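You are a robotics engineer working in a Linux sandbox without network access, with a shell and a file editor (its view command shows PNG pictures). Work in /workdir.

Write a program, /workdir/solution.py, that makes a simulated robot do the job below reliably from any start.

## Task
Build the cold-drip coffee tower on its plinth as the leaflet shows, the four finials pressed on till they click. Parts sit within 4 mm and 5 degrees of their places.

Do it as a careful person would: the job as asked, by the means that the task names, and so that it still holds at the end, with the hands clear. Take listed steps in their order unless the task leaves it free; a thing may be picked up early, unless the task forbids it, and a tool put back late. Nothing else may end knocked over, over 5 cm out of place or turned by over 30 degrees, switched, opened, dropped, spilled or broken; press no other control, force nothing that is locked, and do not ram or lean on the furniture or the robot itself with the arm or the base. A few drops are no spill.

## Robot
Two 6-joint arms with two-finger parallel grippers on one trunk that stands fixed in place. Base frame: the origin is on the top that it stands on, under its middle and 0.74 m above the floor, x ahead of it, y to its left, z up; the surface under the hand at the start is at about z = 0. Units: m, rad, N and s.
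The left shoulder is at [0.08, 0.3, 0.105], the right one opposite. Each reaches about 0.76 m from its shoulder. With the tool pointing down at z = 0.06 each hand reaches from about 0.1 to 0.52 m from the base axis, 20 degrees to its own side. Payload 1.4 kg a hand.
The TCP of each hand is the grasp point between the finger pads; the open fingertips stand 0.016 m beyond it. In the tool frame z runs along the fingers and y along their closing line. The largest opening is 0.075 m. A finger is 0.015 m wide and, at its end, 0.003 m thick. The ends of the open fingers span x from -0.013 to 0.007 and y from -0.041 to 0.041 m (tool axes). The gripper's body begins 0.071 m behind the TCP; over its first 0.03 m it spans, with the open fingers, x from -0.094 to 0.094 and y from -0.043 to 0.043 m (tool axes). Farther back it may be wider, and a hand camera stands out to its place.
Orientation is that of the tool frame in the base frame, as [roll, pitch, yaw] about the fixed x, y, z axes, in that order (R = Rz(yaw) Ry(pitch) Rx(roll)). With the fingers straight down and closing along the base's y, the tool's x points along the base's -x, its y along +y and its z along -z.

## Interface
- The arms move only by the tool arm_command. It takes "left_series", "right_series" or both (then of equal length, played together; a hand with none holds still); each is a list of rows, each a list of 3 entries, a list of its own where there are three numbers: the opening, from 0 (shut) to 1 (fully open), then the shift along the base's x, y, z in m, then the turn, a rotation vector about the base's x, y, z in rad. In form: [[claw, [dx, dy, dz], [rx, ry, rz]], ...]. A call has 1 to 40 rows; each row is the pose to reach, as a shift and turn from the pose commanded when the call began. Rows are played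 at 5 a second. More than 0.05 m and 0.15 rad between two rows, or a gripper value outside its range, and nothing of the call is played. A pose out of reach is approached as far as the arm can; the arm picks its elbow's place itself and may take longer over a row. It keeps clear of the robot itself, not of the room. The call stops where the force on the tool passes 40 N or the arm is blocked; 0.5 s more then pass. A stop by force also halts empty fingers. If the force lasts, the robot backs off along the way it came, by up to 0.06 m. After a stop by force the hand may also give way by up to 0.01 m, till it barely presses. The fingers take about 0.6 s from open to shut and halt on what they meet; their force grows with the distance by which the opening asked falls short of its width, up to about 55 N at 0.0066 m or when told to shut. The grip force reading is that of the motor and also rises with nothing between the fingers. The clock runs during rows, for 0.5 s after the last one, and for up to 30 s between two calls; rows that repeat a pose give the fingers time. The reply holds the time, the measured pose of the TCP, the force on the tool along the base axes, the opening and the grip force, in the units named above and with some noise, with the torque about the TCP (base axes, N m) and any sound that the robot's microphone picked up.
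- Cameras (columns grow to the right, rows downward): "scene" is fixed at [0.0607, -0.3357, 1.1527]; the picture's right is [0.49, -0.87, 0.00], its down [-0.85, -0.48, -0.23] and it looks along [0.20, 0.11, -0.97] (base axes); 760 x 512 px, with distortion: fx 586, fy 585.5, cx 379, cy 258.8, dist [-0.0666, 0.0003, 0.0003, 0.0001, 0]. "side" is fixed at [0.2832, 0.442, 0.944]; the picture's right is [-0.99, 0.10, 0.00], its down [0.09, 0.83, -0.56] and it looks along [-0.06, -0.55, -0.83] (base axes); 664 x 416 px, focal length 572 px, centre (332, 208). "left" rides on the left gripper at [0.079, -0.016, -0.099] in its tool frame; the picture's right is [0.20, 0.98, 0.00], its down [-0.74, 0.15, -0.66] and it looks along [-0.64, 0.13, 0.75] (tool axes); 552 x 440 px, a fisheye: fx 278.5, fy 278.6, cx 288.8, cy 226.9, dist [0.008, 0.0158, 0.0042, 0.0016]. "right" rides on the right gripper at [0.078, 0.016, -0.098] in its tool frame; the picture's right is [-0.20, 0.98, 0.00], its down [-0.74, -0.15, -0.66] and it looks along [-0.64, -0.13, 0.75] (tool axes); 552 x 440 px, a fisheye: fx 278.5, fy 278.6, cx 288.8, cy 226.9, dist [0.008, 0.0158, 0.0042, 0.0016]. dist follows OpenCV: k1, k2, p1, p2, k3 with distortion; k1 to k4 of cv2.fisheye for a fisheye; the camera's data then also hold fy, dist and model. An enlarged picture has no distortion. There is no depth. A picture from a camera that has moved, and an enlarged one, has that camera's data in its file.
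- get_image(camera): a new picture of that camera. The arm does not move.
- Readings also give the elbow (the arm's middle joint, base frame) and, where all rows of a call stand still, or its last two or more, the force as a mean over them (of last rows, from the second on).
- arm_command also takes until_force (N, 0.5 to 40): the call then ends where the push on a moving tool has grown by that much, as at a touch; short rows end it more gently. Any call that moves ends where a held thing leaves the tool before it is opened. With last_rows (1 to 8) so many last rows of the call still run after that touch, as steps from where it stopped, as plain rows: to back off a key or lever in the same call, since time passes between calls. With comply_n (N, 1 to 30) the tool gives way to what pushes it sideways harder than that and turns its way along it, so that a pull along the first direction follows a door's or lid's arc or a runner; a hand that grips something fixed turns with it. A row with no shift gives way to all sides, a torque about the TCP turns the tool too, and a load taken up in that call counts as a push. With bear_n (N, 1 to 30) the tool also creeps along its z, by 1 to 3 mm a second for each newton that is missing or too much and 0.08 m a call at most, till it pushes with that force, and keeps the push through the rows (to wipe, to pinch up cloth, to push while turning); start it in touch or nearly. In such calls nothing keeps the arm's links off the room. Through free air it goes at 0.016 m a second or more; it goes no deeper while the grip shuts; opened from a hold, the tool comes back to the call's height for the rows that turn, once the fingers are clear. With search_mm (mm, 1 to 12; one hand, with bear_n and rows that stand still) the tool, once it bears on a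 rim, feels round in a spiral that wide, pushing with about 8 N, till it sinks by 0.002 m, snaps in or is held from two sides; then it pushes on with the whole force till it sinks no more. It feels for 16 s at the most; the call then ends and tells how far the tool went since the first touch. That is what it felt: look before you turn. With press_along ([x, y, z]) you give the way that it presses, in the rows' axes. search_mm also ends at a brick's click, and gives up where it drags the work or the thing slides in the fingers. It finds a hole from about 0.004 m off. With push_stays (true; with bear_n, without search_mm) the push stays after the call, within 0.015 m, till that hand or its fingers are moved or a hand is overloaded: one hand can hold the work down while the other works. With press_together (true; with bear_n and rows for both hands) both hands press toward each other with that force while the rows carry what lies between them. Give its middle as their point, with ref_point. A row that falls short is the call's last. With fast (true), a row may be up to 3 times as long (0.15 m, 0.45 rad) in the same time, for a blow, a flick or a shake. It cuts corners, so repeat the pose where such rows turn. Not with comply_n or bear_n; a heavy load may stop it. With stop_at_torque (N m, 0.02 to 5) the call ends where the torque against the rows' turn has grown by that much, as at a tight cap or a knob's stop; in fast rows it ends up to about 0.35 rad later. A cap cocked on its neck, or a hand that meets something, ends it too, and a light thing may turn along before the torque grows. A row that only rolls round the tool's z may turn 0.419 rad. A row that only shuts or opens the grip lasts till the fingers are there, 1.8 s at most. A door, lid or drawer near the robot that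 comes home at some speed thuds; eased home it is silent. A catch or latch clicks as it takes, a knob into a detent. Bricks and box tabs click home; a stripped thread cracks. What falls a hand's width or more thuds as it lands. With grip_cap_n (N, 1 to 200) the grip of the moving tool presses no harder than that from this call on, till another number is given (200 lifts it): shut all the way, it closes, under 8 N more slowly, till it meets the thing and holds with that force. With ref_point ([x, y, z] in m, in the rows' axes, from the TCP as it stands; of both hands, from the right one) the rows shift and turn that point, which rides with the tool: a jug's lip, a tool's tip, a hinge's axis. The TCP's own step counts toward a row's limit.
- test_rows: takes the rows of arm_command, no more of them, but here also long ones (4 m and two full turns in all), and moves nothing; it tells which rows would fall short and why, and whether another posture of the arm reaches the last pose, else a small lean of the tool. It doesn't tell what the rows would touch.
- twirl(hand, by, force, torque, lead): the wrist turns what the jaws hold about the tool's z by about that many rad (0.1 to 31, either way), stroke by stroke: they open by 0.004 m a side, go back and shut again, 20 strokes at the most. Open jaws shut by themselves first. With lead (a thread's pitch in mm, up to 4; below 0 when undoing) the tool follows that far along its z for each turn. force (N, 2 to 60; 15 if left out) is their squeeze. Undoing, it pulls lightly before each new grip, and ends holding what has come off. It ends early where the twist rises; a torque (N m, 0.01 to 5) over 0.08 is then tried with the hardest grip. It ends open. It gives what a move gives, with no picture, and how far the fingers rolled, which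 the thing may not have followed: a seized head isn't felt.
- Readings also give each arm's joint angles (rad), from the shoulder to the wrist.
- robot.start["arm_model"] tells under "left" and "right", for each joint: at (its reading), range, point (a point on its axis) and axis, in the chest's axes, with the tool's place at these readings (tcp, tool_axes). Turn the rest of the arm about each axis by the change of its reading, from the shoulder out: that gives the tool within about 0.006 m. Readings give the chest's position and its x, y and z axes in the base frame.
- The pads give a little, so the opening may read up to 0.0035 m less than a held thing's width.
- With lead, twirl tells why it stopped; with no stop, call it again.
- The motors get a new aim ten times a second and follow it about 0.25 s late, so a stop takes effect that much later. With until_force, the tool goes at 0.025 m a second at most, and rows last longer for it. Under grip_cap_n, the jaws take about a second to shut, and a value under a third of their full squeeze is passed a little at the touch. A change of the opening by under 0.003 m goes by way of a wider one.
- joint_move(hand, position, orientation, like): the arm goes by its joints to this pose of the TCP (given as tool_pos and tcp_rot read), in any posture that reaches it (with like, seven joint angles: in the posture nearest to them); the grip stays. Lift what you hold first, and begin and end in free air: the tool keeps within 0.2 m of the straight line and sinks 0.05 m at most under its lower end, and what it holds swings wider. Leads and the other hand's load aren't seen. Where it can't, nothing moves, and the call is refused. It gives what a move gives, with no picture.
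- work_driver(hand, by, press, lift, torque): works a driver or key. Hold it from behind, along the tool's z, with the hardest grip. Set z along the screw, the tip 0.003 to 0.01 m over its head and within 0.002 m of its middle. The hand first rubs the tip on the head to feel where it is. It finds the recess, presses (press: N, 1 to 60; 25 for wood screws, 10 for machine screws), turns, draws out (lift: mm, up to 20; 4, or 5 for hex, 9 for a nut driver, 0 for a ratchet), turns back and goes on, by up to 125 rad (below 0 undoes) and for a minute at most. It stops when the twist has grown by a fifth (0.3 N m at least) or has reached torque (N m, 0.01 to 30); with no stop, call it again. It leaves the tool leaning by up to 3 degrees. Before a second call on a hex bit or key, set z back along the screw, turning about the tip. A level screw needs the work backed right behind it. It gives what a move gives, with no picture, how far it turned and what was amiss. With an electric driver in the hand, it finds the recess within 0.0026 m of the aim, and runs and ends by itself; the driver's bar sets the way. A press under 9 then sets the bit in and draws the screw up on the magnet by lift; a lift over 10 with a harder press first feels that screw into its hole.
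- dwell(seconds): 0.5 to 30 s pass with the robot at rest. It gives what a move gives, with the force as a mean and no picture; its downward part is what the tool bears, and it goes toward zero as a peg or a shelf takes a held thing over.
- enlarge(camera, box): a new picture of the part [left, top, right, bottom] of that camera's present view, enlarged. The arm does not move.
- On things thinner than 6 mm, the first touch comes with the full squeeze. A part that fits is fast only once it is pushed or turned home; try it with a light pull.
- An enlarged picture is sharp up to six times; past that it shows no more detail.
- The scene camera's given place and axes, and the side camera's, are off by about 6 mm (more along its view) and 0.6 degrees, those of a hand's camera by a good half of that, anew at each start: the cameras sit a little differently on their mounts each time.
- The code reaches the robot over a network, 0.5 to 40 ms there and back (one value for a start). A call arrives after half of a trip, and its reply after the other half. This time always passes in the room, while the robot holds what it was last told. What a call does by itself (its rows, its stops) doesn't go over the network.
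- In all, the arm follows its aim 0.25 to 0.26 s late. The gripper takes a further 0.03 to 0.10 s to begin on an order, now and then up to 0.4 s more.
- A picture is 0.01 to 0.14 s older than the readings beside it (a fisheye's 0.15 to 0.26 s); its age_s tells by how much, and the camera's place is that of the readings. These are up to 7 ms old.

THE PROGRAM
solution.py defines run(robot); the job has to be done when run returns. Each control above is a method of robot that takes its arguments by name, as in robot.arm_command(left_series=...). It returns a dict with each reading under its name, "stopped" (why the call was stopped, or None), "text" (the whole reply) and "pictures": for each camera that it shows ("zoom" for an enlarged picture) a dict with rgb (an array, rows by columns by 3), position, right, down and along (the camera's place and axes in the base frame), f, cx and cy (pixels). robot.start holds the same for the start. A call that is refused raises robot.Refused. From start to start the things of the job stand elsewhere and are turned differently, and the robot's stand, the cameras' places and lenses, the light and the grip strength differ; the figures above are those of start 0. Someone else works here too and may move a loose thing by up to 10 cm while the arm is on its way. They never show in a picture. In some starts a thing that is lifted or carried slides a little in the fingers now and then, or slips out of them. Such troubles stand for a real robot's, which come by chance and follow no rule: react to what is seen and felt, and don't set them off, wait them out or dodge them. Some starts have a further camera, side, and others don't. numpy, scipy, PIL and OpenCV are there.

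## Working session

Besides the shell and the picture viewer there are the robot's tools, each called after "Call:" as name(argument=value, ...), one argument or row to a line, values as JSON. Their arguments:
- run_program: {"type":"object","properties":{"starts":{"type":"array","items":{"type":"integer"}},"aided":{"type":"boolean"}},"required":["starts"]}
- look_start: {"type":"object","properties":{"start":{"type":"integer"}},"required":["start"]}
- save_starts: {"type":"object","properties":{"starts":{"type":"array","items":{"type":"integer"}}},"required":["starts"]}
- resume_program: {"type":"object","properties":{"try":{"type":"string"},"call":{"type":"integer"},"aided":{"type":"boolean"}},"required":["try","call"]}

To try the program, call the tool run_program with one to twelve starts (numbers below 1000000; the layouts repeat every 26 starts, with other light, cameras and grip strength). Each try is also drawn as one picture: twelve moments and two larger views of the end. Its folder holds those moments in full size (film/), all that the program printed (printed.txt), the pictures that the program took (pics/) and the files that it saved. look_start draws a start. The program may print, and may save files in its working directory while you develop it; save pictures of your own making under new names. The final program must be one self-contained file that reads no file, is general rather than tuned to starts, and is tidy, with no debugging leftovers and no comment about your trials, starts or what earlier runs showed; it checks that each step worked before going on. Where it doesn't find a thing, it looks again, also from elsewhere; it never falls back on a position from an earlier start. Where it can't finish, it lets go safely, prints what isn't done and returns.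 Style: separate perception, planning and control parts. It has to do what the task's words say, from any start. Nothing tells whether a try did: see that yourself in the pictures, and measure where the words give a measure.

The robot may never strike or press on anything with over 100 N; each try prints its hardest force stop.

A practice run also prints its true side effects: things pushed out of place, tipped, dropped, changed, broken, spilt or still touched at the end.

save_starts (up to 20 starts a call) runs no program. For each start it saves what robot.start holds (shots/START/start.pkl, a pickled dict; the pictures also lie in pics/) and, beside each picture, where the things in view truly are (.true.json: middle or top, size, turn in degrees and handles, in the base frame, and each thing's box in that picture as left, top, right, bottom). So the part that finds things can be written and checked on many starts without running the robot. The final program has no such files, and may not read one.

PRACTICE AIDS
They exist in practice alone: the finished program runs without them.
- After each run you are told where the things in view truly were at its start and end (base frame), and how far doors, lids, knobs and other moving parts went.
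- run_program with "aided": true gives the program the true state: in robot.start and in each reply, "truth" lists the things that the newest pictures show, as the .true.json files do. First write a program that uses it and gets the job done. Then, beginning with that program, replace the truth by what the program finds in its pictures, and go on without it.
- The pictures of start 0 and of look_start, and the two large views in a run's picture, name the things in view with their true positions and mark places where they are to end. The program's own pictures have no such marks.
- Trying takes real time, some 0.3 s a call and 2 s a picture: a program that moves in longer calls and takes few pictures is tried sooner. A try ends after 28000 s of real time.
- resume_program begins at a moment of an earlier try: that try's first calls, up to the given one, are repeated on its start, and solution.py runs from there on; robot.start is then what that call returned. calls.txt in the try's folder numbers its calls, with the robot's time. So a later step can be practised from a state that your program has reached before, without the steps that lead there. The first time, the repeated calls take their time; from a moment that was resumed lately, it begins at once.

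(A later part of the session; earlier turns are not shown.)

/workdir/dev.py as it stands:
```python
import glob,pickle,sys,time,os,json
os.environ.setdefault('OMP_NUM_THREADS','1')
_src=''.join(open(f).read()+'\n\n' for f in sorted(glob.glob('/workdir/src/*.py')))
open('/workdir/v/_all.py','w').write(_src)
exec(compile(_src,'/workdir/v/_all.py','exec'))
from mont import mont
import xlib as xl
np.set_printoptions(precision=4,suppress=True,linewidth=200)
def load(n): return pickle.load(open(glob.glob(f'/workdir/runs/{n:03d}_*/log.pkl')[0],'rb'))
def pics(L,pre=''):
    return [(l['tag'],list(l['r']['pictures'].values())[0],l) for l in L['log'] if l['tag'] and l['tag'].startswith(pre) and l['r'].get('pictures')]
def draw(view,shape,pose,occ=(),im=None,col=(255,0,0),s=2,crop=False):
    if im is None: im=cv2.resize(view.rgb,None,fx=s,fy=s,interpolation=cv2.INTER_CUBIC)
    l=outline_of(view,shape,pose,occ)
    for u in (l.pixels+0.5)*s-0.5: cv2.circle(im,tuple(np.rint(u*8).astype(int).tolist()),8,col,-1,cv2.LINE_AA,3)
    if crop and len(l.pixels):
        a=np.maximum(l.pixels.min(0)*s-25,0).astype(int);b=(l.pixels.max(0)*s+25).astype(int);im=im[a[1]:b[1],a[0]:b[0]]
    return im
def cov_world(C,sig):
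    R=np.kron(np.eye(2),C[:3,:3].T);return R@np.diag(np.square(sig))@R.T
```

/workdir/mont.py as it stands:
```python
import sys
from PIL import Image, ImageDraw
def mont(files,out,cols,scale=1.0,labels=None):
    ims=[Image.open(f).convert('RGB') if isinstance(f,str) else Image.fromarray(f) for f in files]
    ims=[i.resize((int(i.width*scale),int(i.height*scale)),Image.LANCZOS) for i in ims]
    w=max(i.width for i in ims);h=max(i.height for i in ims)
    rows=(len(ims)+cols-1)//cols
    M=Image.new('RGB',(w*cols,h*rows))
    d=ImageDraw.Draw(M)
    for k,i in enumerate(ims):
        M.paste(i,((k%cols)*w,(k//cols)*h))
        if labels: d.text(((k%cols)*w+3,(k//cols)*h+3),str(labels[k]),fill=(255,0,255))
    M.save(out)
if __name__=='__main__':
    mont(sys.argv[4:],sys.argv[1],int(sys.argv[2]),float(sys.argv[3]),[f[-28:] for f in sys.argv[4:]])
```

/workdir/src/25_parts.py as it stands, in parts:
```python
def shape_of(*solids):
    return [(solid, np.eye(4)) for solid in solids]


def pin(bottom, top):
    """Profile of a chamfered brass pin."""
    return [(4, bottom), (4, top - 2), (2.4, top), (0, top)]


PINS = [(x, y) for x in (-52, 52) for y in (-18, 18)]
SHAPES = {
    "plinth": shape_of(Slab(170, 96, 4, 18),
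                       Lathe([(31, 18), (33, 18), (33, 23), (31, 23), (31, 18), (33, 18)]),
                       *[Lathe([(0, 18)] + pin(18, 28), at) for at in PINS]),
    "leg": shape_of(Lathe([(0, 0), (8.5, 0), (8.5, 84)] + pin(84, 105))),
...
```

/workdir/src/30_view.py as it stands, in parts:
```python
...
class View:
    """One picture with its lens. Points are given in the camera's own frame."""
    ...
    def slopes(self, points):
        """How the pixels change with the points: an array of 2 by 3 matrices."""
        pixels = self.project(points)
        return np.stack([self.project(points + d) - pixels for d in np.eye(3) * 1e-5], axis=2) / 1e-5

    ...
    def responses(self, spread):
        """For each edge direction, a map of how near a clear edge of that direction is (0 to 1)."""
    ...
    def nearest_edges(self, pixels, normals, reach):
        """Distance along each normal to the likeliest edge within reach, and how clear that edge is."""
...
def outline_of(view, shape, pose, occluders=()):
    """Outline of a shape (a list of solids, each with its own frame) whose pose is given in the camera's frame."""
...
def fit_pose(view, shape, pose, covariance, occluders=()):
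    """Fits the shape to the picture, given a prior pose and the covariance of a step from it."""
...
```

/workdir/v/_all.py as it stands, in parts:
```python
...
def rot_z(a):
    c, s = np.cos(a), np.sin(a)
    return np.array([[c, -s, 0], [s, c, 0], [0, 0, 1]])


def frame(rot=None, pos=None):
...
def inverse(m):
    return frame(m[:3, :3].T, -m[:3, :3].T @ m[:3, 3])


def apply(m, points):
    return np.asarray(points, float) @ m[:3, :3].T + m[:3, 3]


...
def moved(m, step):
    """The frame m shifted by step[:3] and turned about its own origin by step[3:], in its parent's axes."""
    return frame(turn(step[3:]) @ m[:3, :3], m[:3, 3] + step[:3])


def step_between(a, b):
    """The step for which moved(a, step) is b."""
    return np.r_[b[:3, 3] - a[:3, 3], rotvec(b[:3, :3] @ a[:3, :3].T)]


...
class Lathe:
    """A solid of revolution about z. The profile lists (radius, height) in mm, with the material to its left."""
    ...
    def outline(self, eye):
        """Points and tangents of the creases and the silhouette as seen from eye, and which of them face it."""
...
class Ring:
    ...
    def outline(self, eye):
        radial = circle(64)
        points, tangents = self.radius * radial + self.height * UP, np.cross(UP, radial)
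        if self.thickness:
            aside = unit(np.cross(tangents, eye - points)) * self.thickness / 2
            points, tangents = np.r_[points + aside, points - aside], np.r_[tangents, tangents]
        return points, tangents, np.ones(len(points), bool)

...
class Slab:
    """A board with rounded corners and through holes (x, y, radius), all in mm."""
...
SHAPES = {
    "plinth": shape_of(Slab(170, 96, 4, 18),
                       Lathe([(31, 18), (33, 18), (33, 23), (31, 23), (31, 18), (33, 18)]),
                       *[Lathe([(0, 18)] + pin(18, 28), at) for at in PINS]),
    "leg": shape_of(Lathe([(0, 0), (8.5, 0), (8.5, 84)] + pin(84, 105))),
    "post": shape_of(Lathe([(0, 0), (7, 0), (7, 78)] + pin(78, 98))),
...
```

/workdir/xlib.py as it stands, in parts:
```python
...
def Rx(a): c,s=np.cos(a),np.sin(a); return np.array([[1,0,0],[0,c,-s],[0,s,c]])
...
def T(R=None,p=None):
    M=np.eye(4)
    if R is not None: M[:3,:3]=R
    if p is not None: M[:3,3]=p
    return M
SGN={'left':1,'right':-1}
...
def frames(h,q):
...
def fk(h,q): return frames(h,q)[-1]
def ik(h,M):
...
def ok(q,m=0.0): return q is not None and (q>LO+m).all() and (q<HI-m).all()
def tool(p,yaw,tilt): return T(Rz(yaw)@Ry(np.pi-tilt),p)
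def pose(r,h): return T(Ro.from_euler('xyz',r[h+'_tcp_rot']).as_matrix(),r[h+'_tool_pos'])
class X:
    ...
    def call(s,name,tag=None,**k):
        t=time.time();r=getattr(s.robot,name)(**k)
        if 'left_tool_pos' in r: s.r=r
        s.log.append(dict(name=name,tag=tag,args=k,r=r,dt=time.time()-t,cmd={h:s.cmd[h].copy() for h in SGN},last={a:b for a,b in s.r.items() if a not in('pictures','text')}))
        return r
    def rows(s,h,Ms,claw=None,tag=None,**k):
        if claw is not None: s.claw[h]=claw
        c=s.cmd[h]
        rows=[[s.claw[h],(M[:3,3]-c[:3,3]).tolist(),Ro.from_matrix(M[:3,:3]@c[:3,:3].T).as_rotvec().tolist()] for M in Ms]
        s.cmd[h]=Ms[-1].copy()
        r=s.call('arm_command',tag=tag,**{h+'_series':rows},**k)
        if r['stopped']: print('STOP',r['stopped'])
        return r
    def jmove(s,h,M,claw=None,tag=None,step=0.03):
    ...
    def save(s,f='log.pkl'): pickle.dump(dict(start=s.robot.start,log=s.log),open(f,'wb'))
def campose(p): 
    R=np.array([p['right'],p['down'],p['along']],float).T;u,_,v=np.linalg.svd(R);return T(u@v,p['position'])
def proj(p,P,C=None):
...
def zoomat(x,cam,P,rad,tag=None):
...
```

View /workdir/v/a.png

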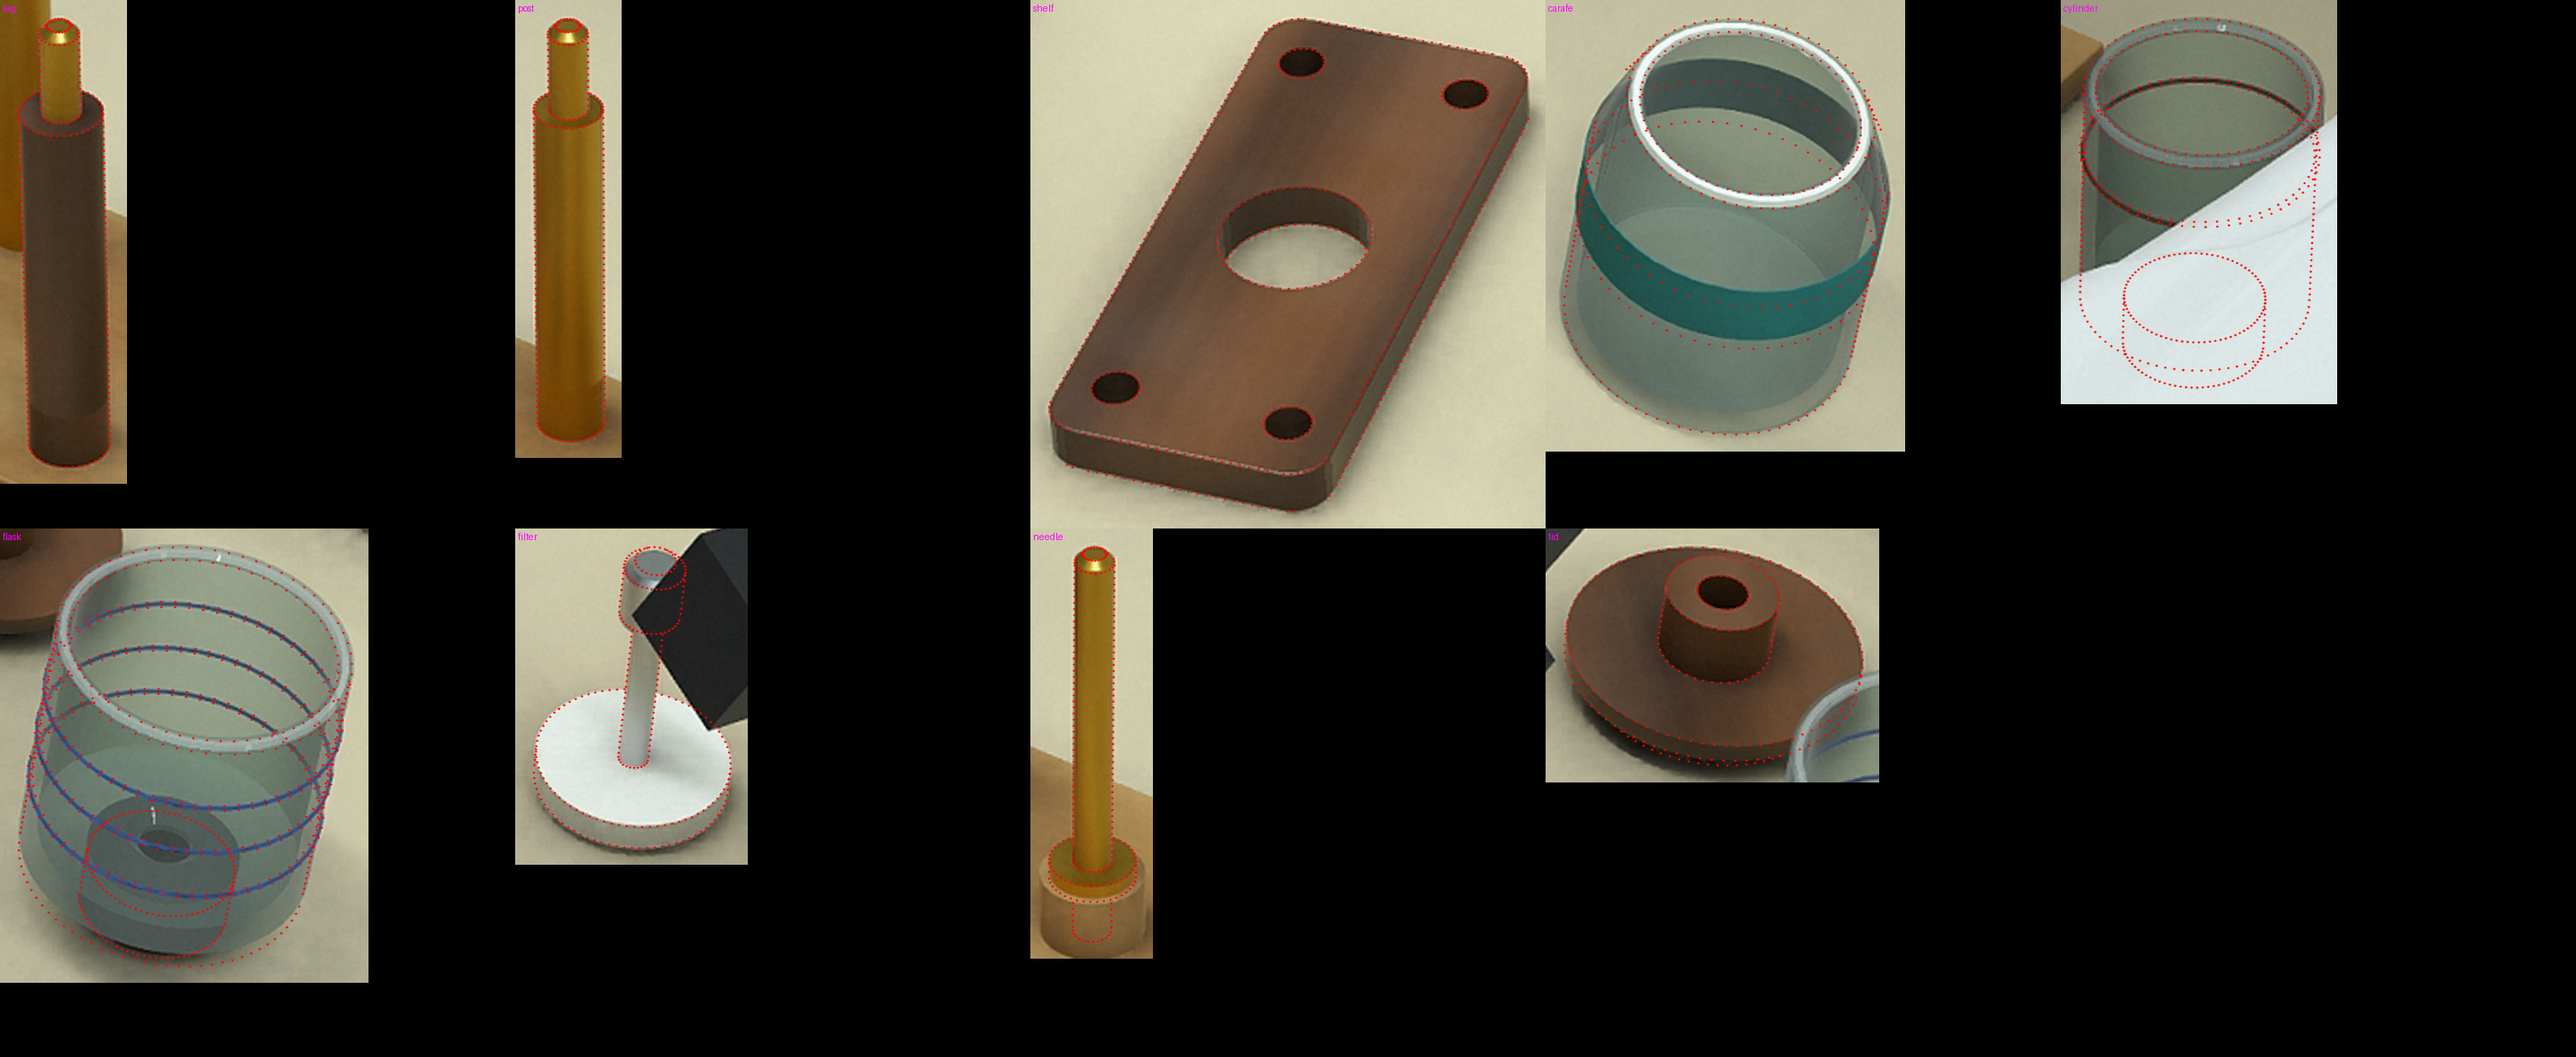

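```bash
cd /workdir
cat > e3.py <<'E'
def run(robot):
    x=X(robot);rng=np.random.default_rng(1);PL=np.array([0.264,-0.009,0.018])
    home={c:tool([0.30,0.35*SGN[c],0.25],0,0.7) for c in SGN}
    for c in SGN: x.jmove(c,home[c])
    zoomat(x,'scene',PL,0.09,tag='top')
    for h in ('right','left'):
        cam=np.linalg.inv(pose(robot.start,h))@campose(robot.start['pictures'][h])
        n=0
        while n<22:
            M=tool(PL+[rng.uniform(-.09,.09),rng.uniform(-.12,.12),rng.uniform(.09,.26)],rng.uniform(-2.6,2.6),rng.uniform(-0.1,0.7))@T(Rx(rng.normal()*0.1))
            if not ok(ik(h,M),0.08) or (M@cam)[2,3]<0.14: continue
            u=proj(robot.start['pictures'][h],PL,M@cam)[0]
            if abs(u[0]-276)>110 or not 60<u[1]<170: continue
            x.jmove(h,M,step=0.045);x.call('dwell',seconds=0.5);zoomat(x,h,PL,0.09,tag='cal '+h);n+=1
        M=tool(PL+[0.0,0.0,0.13],-SGN[h]*0.9,0.15);x.jmove(h,M);q=ik(h,M)
        for k,a in enumerate(list(range(1,9))+list(range(7,-9,-1))+list(range(-7,1))):
            x.rows(h,[fk(h,q+a*0.006*np.ones(6))]*2,tag='hys '+h)
            if k%2==1 or h=='right': zoomat(x,h,PL,0.09,tag='hyspic '+h)
        x.jmove(h,home[h])
    x.save()
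E
cat xlib.py e3.py > solution.py
```

```text
(no output)
```

Call:
run_program(
  starts=[8,34],
  aided=true,
)

```text
start 8: the program ran to its end; ended at 241 s after 251 calls; force stops 0; side effects: none; picture: runs/005_start8/film.png
truly, at the start (base frame, m): wooden leg middle [0.324, 0.356, 0.062], turned -78.0 degrees; brass post middle [0.377, 0.367, 0.058], turned -78.0 degrees; wooden leg middle [0.335, 0.305, 0.062], turned -78.0 degrees; brass post middle [0.388, 0.316, 0.058], turned -78.0 degrees; wooden leg middle [0.345, 0.254, 0.062], turned -78.0 degrees; brass post middle [0.398, 0.265, 0.058], turned -78.0 degrees; wooden leg middle [0.356, 0.203, 0.062], turned -78.0 degrees; brass post middle [0.409, 0.214, 0.058], turned -78.0 degrees; tower shelf middle [0.206, 0.157, 0.005], turned 30.0 degrees; tower shelf middle [0.187, 0.34, 0.005], turned -54.0 degrees; carafe middle [0.277, -0.324, 0.031], turned 50.0 degrees; narrow coffee cylinder middle [0.39, 0.07, 0.033], turned -130.0 degrees; wide water flask middle [0.397, -0.238, 0.036], turned 91.0 degrees; drip filter middle [0.36, -0.123, 0.03], turned 21.0 degrees; valve needle middle [0.393, 0.158, 0.057], turned -78.0 degrees; flask lid middle [0.452, -0.151, 0.012], turned -131.0 degrees
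truly, at the end (base frame, m): wooden leg middle [0.324, 0.356, 0.062], turned -78.0 degrees; brass post middle [0.377, 0.367, 0.058], turned -78.0 degrees; wooden leg middle [0.335, 0.305, 0.062], turned -78.0 degrees; brass post middle [0.388, 0.316, 0.058], turned -78.0 degrees; wooden leg middle [0.345, 0.254, 0.062], turned -78.0 degrees; brass post middle [0.398, 0.265, 0.058], turned -78.0 degrees; wooden leg middle [0.356, 0.203, 0.062], turned -78.0 degrees; brass post middle [0.409, 0.214, 0.058], turned -78.0 degrees; tower shelf middle [0.206, 0.157, 0.005], turned 30.0 degrees; tower shelf middle [0.187, 0.34, 0.005], turned -54.0 degrees; carafe middle [0.277, -0.324, 0.031], turned 50.0 degrees; narrow coffee cylinder middle [0.39, 0.07, 0.033], turned -130.0 degrees; wide water flask middle [0.397, -0.238, 0.036], turned 91.0 degrees; drip filter middle [0.36, -0.123, 0.03], turned 21.0 degrees; valve needle middle [0.393, 0.158, 0.057], turned -78.0 degrees; flask lid middle [0.452, -0.151, 0.012], turned -131.0 degrees

start 34: the program ran to its end; ended at 232 s after 251 calls; force stops 0; side effects: none; picture: runs/005_start34/film.png
truly, at the start (base frame, m): wooden leg middle [0.324, 0.356, 0.062], turned -78.0 degrees; brass post middle [0.377, 0.367, 0.058], turned -78.0 degrees; wooden leg middle [0.335, 0.305, 0.062], turned -78.0 degrees; brass post middle [0.388, 0.316, 0.058], turned -78.0 degrees; wooden leg middle [0.345, 0.254, 0.062], turned -78.0 degrees; brass post middle [0.398, 0.265, 0.058], turned -78.0 degrees; wooden leg middle [0.356, 0.203, 0.062], turned -78.0 degrees; brass post middle [0.409, 0.214, 0.058], turned -78.0 degrees; tower shelf middle [0.206, 0.157, 0.005], turned 30.0 degrees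; tower shelf middle [0.187, 0.34, 0.005], turned -54.0 degrees; carafe middle [0.277, -0.324, 0.031], turned 50.0 degrees; narrow coffee cylinder middle [0.39, 0.07, 0.033], turned -130.0 degrees; wide water flask middle [0.397, -0.238, 0.036], turned 91.0 degrees; drip filter middle [0.36, -0.123, 0.03], turned 21.0 degrees; valve needle middle [0.393, 0.158, 0.057], turned -78.0 degrees; flask lid middle [0.452, -0.151, 0.012], turned -131.0 degrees
truly, at the end (base frame, m): wooden leg middle [0.324, 0.356, 0.062], turned -78.0 degrees; brass post middle [0.377, 0.367, 0.058], turned -78.0 degrees; wooden leg middle [0.335, 0.305, 0.062], turned -78.0 degrees; brass post middle [0.388, 0.316, 0.058], turned -78.0 degrees; wooden leg middle [0.345, 0.254, 0.062], turned -78.0 degrees; brass post middle [0.398, 0.265, 0.058], turned -78.0 degrees; wooden leg middle [0.356, 0.203, 0.062], turned -78.0 degrees; brass post middle [0.409, 0.214, 0.058], turned -78.0 degrees; tower shelf middle [0.206, 0.157, 0.005], turned 30.0 degrees; tower shelf middle [0.187, 0.34, 0.005], turned -54.0 degrees; carafe middle [0.277, -0.324, 0.031], turned 50.0 degrees; narrow coffee cylinder middle [0.39, 0.07, 0.033], turned -130.0 degrees; wide water flask middle [0.397, -0.238, 0.036], turned 91.0 degrees; drip filter middle [0.36, -0.123, 0.03], turned 21.0 degrees; valve needle middle [0.393, 0.158, 0.057], turned -78.0 degrees; flask lid middle [0.452, -0.151, 0.012], turned -131.0 degrees
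```

```bash
cd /workdir; ls runs; python3 - <<'E'
from dev import *
L=load(5)
for h in ('right',):
  for l in L['log']:
    if l['tag']=='hys '+h:
        qc=xl.ik(h,l['cmd'][h]);qr=xl.ik(h,xl.pose(l['r'],h));print((qc*1000).round(0)[:1],((qr-qc)*1000).round(1),l['r'][h+'_force'])
print(sum(l['dt'] for l in L['log']))
E
```

```text
002_start8
003_start8
004_start8
005_start34
005_start8
[962.] [ -0.7 -13.    8.9 -12.1  -9.7  -6.3] [-1.4, -1.8, -0.7]
[968.] [ -4.1 -14.6   5.5 -10.9 -13.   -9.6] [-0.5, -1.8, -1.0]
[974.] [ -5.3 -13.7  -0.1  -9.4  -7.7  -5.7] [1.0, -0.2, 1.1]
[980.] [ -2.2 -13.4  -3.4  -8.8  -5.3  -7.6] [0.0, 0.2, 1.0]
[986.] [ -4.5 -12.8  -5.2  -9.   -6.7  -4.8] [0.1, 0.5, 1.4]
[992.] [ -3.2 -10.6  -5.2  -7.6  -7.3  -8.3] [-0.4, -0.5, 1.8]
[998.] [ -5.7 -10.9 -10.9  -6.8  -8.8  -5.8] [-0.2, 0.1, 1.0]
[1004.] [-4.8 -9.2 -7.3 -6.2 -7.9 -8.7] [-0.5, -0.4, -0.6]
[998.] [-1.4 -3.8 -0.9 -0.2 -3.9 -3.3] [-0.5, -0.8, -0.4]
[992.] [1.3 2.5 3.5 4.9 2.2 1.4] [-1.7, -1.4, -1.3]
[986.] [ 6.6  8.9  3.1 11.9  7.7  6.7] [-1.4, -2.3, -3.0]
[980.] [ 4.3 13.2  3.1 10.9  9.7  7.3] [-0.4, 0.9, -0.4]
[974.] [ 5.4 15.8  9.   8.8 12.1  3.3] [-1.1, -0.6, -1.1]
[968.] [ 4.6 16.5  5.4  7.9  8.6  7.4] [-0.4, 0.4, -1.6]
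[962.] [ 6.2  9.4  9.8  2.  10.7  5.8] [0.3, 0.5, -0.9]
[956.] [ 6.1 11.6 13.3  4.8 10.1  9.6] [0.0, 0.5, -0.9]
[950.] [ 5.8 10.9 16.1  3.2  8.8  5.3] [-1.0, -1.6, -3.1]
[944.] [ 6.  14.1  7.3  8.4  8.   7.4] [1.4, 0.4, 0.8]
[938.] [ 3.7 13.2 12.2  5.1  5.8  1.1] [-0.7, 1.2, -0.9]
[932.] [ 5.  12.9 13.5  5.8  7.7  8.3] [0.0, 0.2, -0.7]
[926.] [ 4.5 12.7 13.   7.5  7.2  3.9] [0.3, 1.0, -0.6]
[920.] [ 7.1 16.2 12.3 10.7 11.2  8.5] [-0.2, -0.4, -1.4]
[914.] [ 5.7 12.8 13.8  5.7 10.2  7.1] [0.3, 1.6, -0.9]
[908.] [ 4.9 13.7 15.5  7.2  6.7  2.6] [-0.8, 0.2, -0.7]
[914.] [ 0.1  7.3 10.1  1.   1.  -2.3] [1.3, -0.2, -0.6]
[920.] [-3.   4.   0.6 -0.3 -5.3 -5.5] [1.0, -0.4, 0.6]
[926.] [-3.3 -3.2 -1.3 -6.4 -6.9 -5.9] [-1.1, -2.3, -1.6]
[932.] [ -5.7  -8.   -5.8  -6.  -11.  -11.3] [-0.6, -1.2, 0.1]
[938.] [-4.7 -9.6 -2.7 -6.7 -7.7 -5.5] [0.6, -0.2, 0.8]
[944.] [ -3.2 -12.   -3.1  -7.8  -9.2  -6.9] [1.1, 0.2, 1.5]
[950.] [ -1.8 -11.3  -7.3  -6.1  -6.8  -2.6] [1.0, -1.3, 0.3]
[956.] [ -2.2 -12.5  -5.   -5.8  -6.6  -7.9] [0.6, 0.0, 1.7]
405.962375164032
```

```bash
cd /workdir; sed -i "s#def load(n): return pickle.load(open(glob.glob(f'/workdir/runs/{n:03d}_\*/log.pkl')\[0\],'rb'))#def load(n,s='*'): return pickle.load(open(sorted(glob.glob(f'/workdir/runs/{n:03d}_start{s}/log.pkl'))[0],'rb'))#" dev.py
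cat > f2.py <<'E'
from dev import *
def cam_cov(pose,st,sr):
    # camera uncertainty -> covariance of a step of the shape's pose (camera frame)
    p=pose[:3,3];J=np.eye(6);J[:3,3:]=-np.cross(np.eye(3),p)*1;J[:3,3:]=np.array([np.cross(e,p) for e in np.eye(3)]).T
    return J@np.diag([st**2]*3+[sr**2]*3)@J.T
if __name__=='__main__':
  out={}
  for s in (8,34):
    L=load(5,s);W=frame(rot_z(-np.pi/2),[.264,-.009,0]);ims=[];res=[];prev=None
    for t,p,l in pics(L):
        if t=='top':continue
        v=View(p);C=v.told_pose;P=inverse(C)@W
        f=fit_pose(v,SHAPES['plinth'],P,cam_cov(P,.012,.05))
        if f.quality<0.6 and t.startswith('hys') and prev is not None: P=prev;f=fit_pose(v,SHAPES['plinth'],P,cam_cov(P,.003,.01))
        f=fit_pose(v,SHAPES['plinth'],f.pose,cam_cov(P,.004,.02));prev=f.pose
        res.append((t,l,p,f))
        if t.startswith('cal') and len(res)%8==1: ims.append(draw(v,SHAPES['plinth'],f.pose,crop=True))
    print([round(r[3].quality,2) for r in res])
    out[s]=[(t,l['last'],l['cmd'],p,f.pose,f.quality,f.information) for t,l,p,f in res]
    if s==8: mont(ims[:3],'v/a.png',3,0.8)
  pickle.dump(out,open('v/cal.pkl','wb'))
E
time python3 f2.py
```

```text
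[0.71, 0.75, 0.78, 0.75, 0.79, 0.79, 0.84, 0.8, 0.82, 0.73, 0.71, 0.76, 0.79, 0.69, 0.74, 0.69, 0.74, 0.83, 0.77, 0.88, 0.75, 0.75, 0.76, 0.75, 0.76, 0.76, 0.77, 0.71, 0.69, 0.7, 0.72, 0.67, 0.72, 0.69, 0.7, 0.76, 0.78, 0.78, 0.76, 0.76, 0.72, 0.81, 0.81, 0.8, 0.76, 0.78, 0.77, 0.78, 0.76, 0.81, 0.82, 0.74, 0.74, 0.79, 0.74, 0.77, 0.73, 0.8, 0.77, 0.68, 0.75, 0.76, 0.84, 0.78, 0.75, 0.76, 0.83, 0.74, 0.79, 0.75, 0.73, 0.73, 0.85, 0.78, 0.75, 0.76, 0.75, 0.77, 0.73, 0.81, 0.72, 0.73, 0.74, 0.77, 0.75, 0.72, 0.7, 0.71, 0.71, 0.72, 0.71, 0.74]
[0.68, 0.72, 0.71, 0.71, 0.61, 0.76, 0.82, 0.75, 0.82, 0.74, 0.68, 0.75, 0.76, 0.7, 0.71, 0.66, 0.72, 0.77, 0.73, 0.84, 0.71, 0.7, 0.66, 0.72, 0.71, 0.7, 0.68, 0.67, 0.65, 0.66, 0.63, 0.62, 0.64, 0.65, 0.67, 0.69, 0.66, 0.69, 0.72, 0.73, 0.66, 0.74, 0.75, 0.73, 0.74, 0.75, 0.75, 0.75, 0.74, 0.75, 0.76, 0.74, 0.74, 0.73, 0.73, 0.75, 0.7, 0.81, 0.78, 0.71, 0.69, 0.74, 0.82, 0.77, 0.72, 0.74, 0.78, 0.73, 0.77, 0.7, 0.71, 0.7, 0.85, 0.71, 0.64, 0.75, 0.74, 0.67, 0.8, 0.75, 0.74, 0.82, 0.69, 0.76, 0.67, 0.67, 0.68, 0.67, 0.7, 0.69, 0.72, 0.67]
real	1m34.210s
user	1m28.941s
sys	0m5.179s
```

View /workdir/v/a.png

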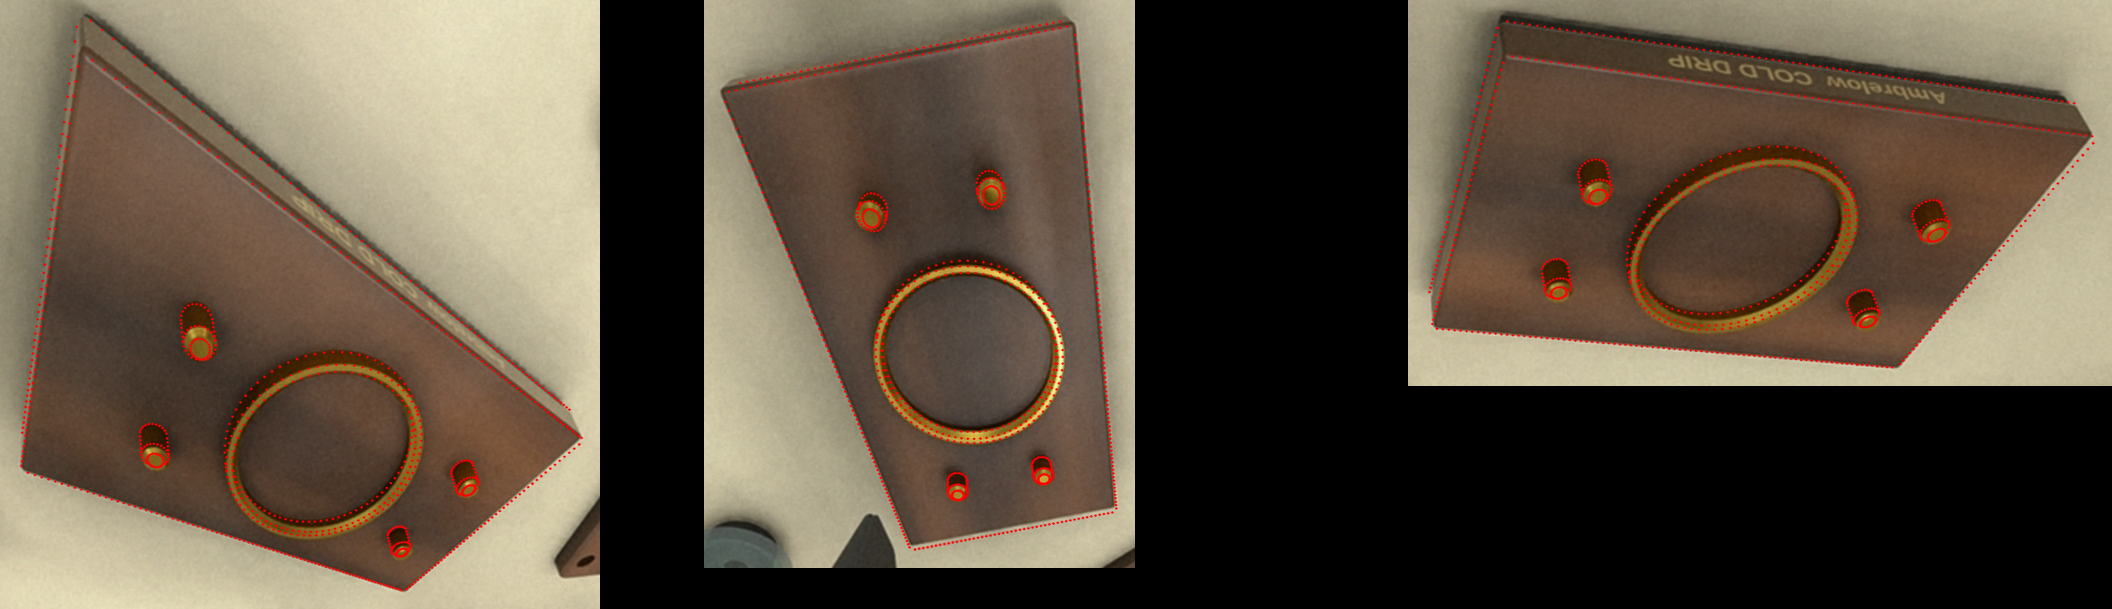

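```bash
cd /workdir; cat > shapefit.py <<'E'
from dev import *
def allpts(shape,pose):
    P=[];F=[]
    for solid,place in shape:
        pl=pose@place;p,t,f=solid.outline(inverse(pl)[:3,3]);P.append(apply(pl,p));F.append(f)
    return np.concatenate(P),np.concatenate(F)
def shapefit(make,par,free,views,iters=(5,4,3,2,2,1.5),sig=None,occ=None):
    """views: list of [view,pose]; par dict"""
    from scipy.spatial import cKDTree
    par={k:v+1.37e-3*(i+1)/len(par) for i,(k,v) in enumerate(par.items())};p0=dict(par)
    for reach in iters:
        n=len(free);H=np.eye(n)/4.0;g=np.array([p0[k]-par[k] for k in free])/4.0;sh=make(par);shs=[make({**par,k:par[k]+1e-4}) for k in free];back=[]
        for vi,(v,pose) in enumerate(views):
            v.responses(1);line=outline_of(v,sh,pose,occ[vi] if occ else ());A,F=allpts(sh,pose);idx=cKDTree(A).query(line.points)[1]
            sl=np.einsum('ni,nij->nj',line.normals,v.slopes(line.points))
            Js=np.array([np.sum(sl*(allpts(s,pose)[0][idx]-A[idx]),1)/1e-4 for s in shs]).T
            Jp=np.einsum('ni,nij->nj',line.normals,line.motion);gaps,clear=v.nearest_edges(line.pixels,line.normals,reach)
            w=clear*np.clip(1-(gaps/reach/1.3)**2,0,1)**2
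            Hp=Jp.T@(w[:,None]*Jp)+np.diag([1e4]*3+[1e2]*3);B=Jp.T@(w[:,None]*Js);gp=Jp.T@(w*gaps)
            H+=Js.T@(w[:,None]*Js)-B.T@np.linalg.solve(Hp,B);g+=Js.T@(w*gaps)-B.T@np.linalg.solve(Hp,gp);back.append((Hp,B,gp))
        d=np.linalg.solve(H,g)
        for k,x in zip(free,d): par[k]+=x
        for vw,(Hp,B,gp) in zip(views,back): vw[1]=moved(vw[1],np.linalg.solve(Hp,gp-B@d))
    sd=np.sqrt(np.diag(np.linalg.inv(H)))
    print(' '.join(f'{k}={par[k]:.2f}({s:.2f})' for k,s in zip(free,sd)))
    return par
E
cat > f3.py <<'E'
from shapefit import *
D=pickle.load(open('v/cal.pkl','rb'))
views=[[View(r[3]),r[4]] for s in (8,34) for r in D[s] if r[0].startswith('cal')][::2]
def make(p):
    return shape_of(Slab(p['L'],p['W'],p['b'],18),Lathe([(p['ri'],18),(p['ro'],18),(p['ro'],p['rh']),(p['ri'],p['rh']),(p['ri'],18),(p['ro'],18)]),
      *[Lathe([(0,18),(p['pr'],18),(p['pr'],p['pc']),(p['pt'],p['ph']),(0,p['ph'])],(x,y)) for x in(-52,52) for y in(-p['py'],p['py'])])
par=dict(L=168,W=95,b=4,ri=30.5,ro=33,rh=23,pr=4,pc=26,pt=2.4,ph=28,py=18)
par=shapefit(make,par,list(par),views)
v,P=views[1];mont([draw(v,make(par),P,crop=True) for v,P in views[:2]],'v/a.png',2,1)
print([round(fit_pose(v,make(par),P,np.eye(6)*1e-6).quality,2) for v,P in views[:10]])
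E
time python3 f3.py
```

```text
L=168.67(0.03) W=95.11(0.03) b=4.09(0.02) ri=31.05(0.01) ro=32.95(0.01) rh=23.97(0.02) pr=3.76(0.01) pc=26.98(0.16) pt=2.91(0.01) ph=28.99(0.02) py=18.01(0.01)
[0.84, 0.86, 0.9, 0.97, 0.88, 0.85, 0.92, 0.89, 0.86, 0.88]
real	0m18.328s
user	0m16.218s
sys	0m2.059s
```

View /workdir/v/a.png

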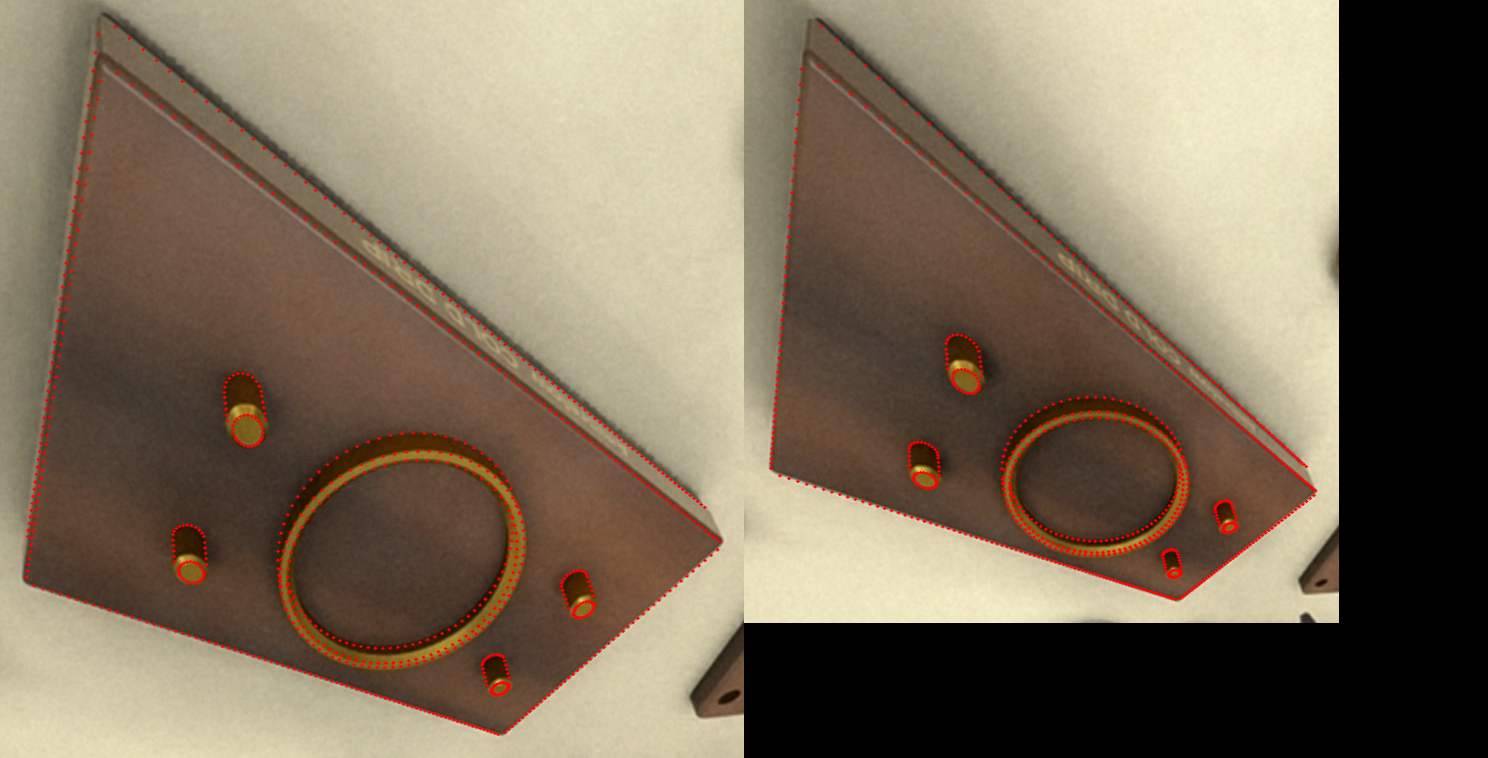

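```bash
cd /workdir; python3 - <<'E'
import re
s=open('src/25_parts.py').read()
s=s.replace('''Slab(170, 96, 4, 18),
                       Lathe([(31, 18), (33, 18), (33, 23), (31, 23), (31, 18), (33, 18)]),
                       *[Lathe([(0, 18)] + pin(18, 28), at) for at in PINS]),''','''Slab(168.8, 95.1, 4, 18),
                       Lathe([(31, 18), (33, 18), (33, 24), (31, 24), (31, 18), (33, 18)]),
                       *[Lathe([(0, 18), (3.8, 18), (3.8, 27.8), (2.9, 29), (0, 29)], at) for at in PINS]),''')
open('src/25_parts.py','w').write(s)
E
cat > f4.py <<'E'
from f2 import *
D=pickle.load(open('v/cal.pkl','rb'))
for s in D:
    for i,r in enumerate(D[s]):
        f=fit_pose(View(r[3]),SHAPES['plinth'],r[4],cam_cov(r[4],.003,.015));D[s][i]=(*r[:4],f.pose,f.quality,f.information)
pickle.dump(D,open('v/cal2.pkl','wb'))
E
python3 f4.py
cat > f5.py <<'E'
from dev import *
from scipy.optimize import least_squares
D=pickle.load(open('v/cal2.pkl','rb'))
def grav(h,q):
    F=xl.frames(h,q);m=[0,1.0,1.0,0.45,0.4,0.7];c=[[0,0,0],[0,0,.13],[.12,0,.055],[.05,0,.03],[0,0,0],[.07,0,0]]
    ax=[2,1,1,1,2,0];sg=[1,1,1,1,-1,1];t=np.zeros(6)
    for j in range(6):
        for k in range(j,6): t[j]+=sg[j]*F[j][:3,ax[j]]@np.cross(apply(F[k],c[k])-F[j][:3,3],[0,0,-9.81*m[k]])
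    return t
for s in (8,34):
  for h in ('right','left'):
    R=[r for r in D[s] if r[0]=='cal '+h]
    Q=[xl.ik(h,xl.pose(r[1],h)) for r in R];G=[grav(h,q) for q in Q]
    mount=inverse(xl.pose(R[0][1],h))@View(R[0][3]).told_pose
    E=[np.sign(xl.ik(h,r[2][h])-q) for r,q in zip(R,Q)]
    def res(x,mode,raw=False):
        W=frame(rot_z(-np.pi/2+x[2]),[.264+x[0],-.009+x[1],x[3]]);out=[]
        for r,q,g,e in zip(R,Q,G,E):
            qq=q+x[4:10]+x[16:22]*g*(mode>0)+x[22:28]*np.tanh(g/.05)*(mode>1)+x[28:34]*e*(mode>2)
            C=xl.fk(h,qq)@moved(mount,x[10:16]);out.append(step_between(W,C@r[4]))
        out=np.array(out)
        if raw: return out
        return np.r_[(out/([.0003]*3+[.002]*3)).ravel(),x[:4]/[.002,.002,.005,.002],x[4:10]/.05,x[10:13]/.004,x[13:16]/.008,x[16:22]/.02,x[22:34]/.02]
    print(s,h,'raw',res(np.zeros(34),0,True).mean(0)*1000,res(np.zeros(34),0,True).std(0)*1000)
    for mode in range(4):
        o=least_squares(res,np.zeros(34),args=(mode,),x_scale=0.01);x=o.x*1000
        print('  mode',mode,(res(o.x,mode,True).std(0)*1000).round(2))
        if mode in(1,3): print('     W',x[:4].round(1),'off',x[4:10].round(1),'mount',x[10:16].round(1),'k',x[16:22].round(1),'bl',x[22:28].round(1),'dir',x[28:].round(1))
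E
python3 f5.py
```

```text
8 right raw [  5.0785  19.1532   1.8555  33.4195 -29.7238  15.6859] [ 4.2831  3.8707  3.3028  9.1706 16.4912  3.5503]
  mode 0 [0.81 0.85 0.91 4.74 4.51 3.07]
  mode 1 [0.79 0.68 0.89 3.84 4.49 3.07]
     W [ -9.   -2.8 -12.7   6.1] off [-11.5 -25.6  19.4  55.2   1.4  20.6] mount [ 2.9  2.8 -6.7 -4.7 -7.8 -0.7] k [-0.   1.9 -1.9  2.8  1.8  0. ] bl [0. 0. 0. 0. 0. 0.] dir [0. 0. 0. 0. 0. 0.]
  mode 2 [0.79 0.54 0.9  3.34 4.54 3.09]
  mode 3 [0.5  0.4  0.89 3.45 4.42 1.91]
     W [ -8.3  -2.1 -12.3   7.4] off [-11.7 -16.5   8.1   7.    1.4  19.3] mount [ 2.4  3.  -7.9 -5.1 -9.6 -0.8] k [ 0.   1.5 -0.9 -1.4 -1.1  0. ] bl [-0.  -2.6  1.3 51.8  1.5 -0. ] dir [-2.5 -0.8 -0.4 -0.8 -1.  -0.6]
8 left raw [ -1.7685   0.7284   4.3554 -16.3522  31.9641  35.523 ] [1.8138 2.6905 1.7275 6.7956 5.0694 4.4721]
  mode 0 [0.73 0.64 0.59 2.71 3.37 2.56]
  mode 1 [0.64 0.48 0.54 2.65 2.88 2.67]
     W [ 0.3  1.  -1.8  0.7] off [-10.7  -7.7  18.3 -14.6 -23.5  32.7] mount [ 2.1 -3.9  2.  -0.6 -6.3  2.6] k [ 0.   1.1 -1.9 11.1 10.8  0. ] bl [0. 0. 0. 0. 0. 0.] dir [0. 0. 0. 0. 0. 0.]
  mode 2 [0.58 0.49 0.55 2.73 2.84 2.68]
  mode 3 [0.53 0.48 0.5  2.51 2.84 2.42]
     W [ 0.2  1.8 -2.7  1.5] off [ -9.4  -8.6  19.6 -19.5 -23.1  34.9] mount [ 2.4 -3.8  2.  -0.1 -7.5  2.6] k [-0.   1.3 -3.1 10.9  6.1 -0. ] bl [-0.  -1.4  3.1  9.2  2.1  0. ] dir [-1.1 -0.5 -0.  -0.6 -0.2 -0.1]
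34 right raw [  1.6071  19.6132   8.537   40.4405 -30.1329  22.8718] [ 4.1051  4.0388  3.3043  9.2885 16.4488  4.1256]
  mode 0 [1.17 1.36 1.2  6.54 8.41 4.15]
  mode 1 [1.15 1.23 1.14 6.05 8.33 4.09]
     W [ -9.8  -3.2 -13.7   7.8] off [ -8.9 -28.9   7.8  61.2   1.9  27.4] mount [ 1.7  0.2 -1.   4.9  1.   0.7] k [-0.   2.2 -0.4  0.1 -4.1  0. ] bl [0. 0. 0. 0. 0. 0.] dir [0. 0. 0. 0. 0. 0.]
  mode 2 [1.14 1.16 1.15 5.72 8.31 4.15]
  mode 3 [0.89 1.14 1.17 5.76 8.14 3.62]
     W [ -9.4  -2.4 -14.    9. ] off [ -8.4 -19.6  -0.5  25.    1.9  27.6] mount [ 1.2  0.4 -2.   5.1 -1.4  0.6] k [  0.    1.8   0.4  -2.6 -14.7  -0. ] bl [-0.  -3.1 -0.1 39.1  3.3 -0. ] dir [-2.5 -0.4 -0.4 -0.7 -1.2 -1.6]
34 left raw [ -6.3234  -0.0017   2.3966 -18.5243  31.7348  23.7256] [2.0208 2.9842 1.9839 5.8899 5.2438 4.9228]
  mode 0 [0.71 0.6  0.56 2.61 3.87 2.69]
  mode 1 [0.61 0.42 0.5  2.8  3.41 2.8 ]
     W [ 0.4  1.  -2.   0.4] off [-11.3  -7.2  20.1 -14.5 -24.6  23.9] mount [-3.1  0.3  1.9 -6.3 -4.1  0.7] k [ 0.   1.  -2.3 12.2 13.3  0. ] bl [0. 0. 0. 0. 0. 0.] dir [0. 0. 0. 0. 0. 0.]
  mode 2 [0.55 0.44 0.51 2.88 3.35 2.81]
  mode 3 [0.49 0.41 0.46 2.71 3.41 2.5 ]
     W [ 0.4  1.8 -2.9  0.8] off [-10.1  -9.   19.4 -13.4 -24.4  25.9] mount [-2.8  0.4  2.1 -5.9 -4.7  0.6] k [ 0.   1.3 -2.8 12.6  9.6 -0. ] bl [-0.  -1.4  3.1  1.6  1.9  0. ] dir [-0.8 -0.7 -0.  -0.3  0.4  0.3]
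```

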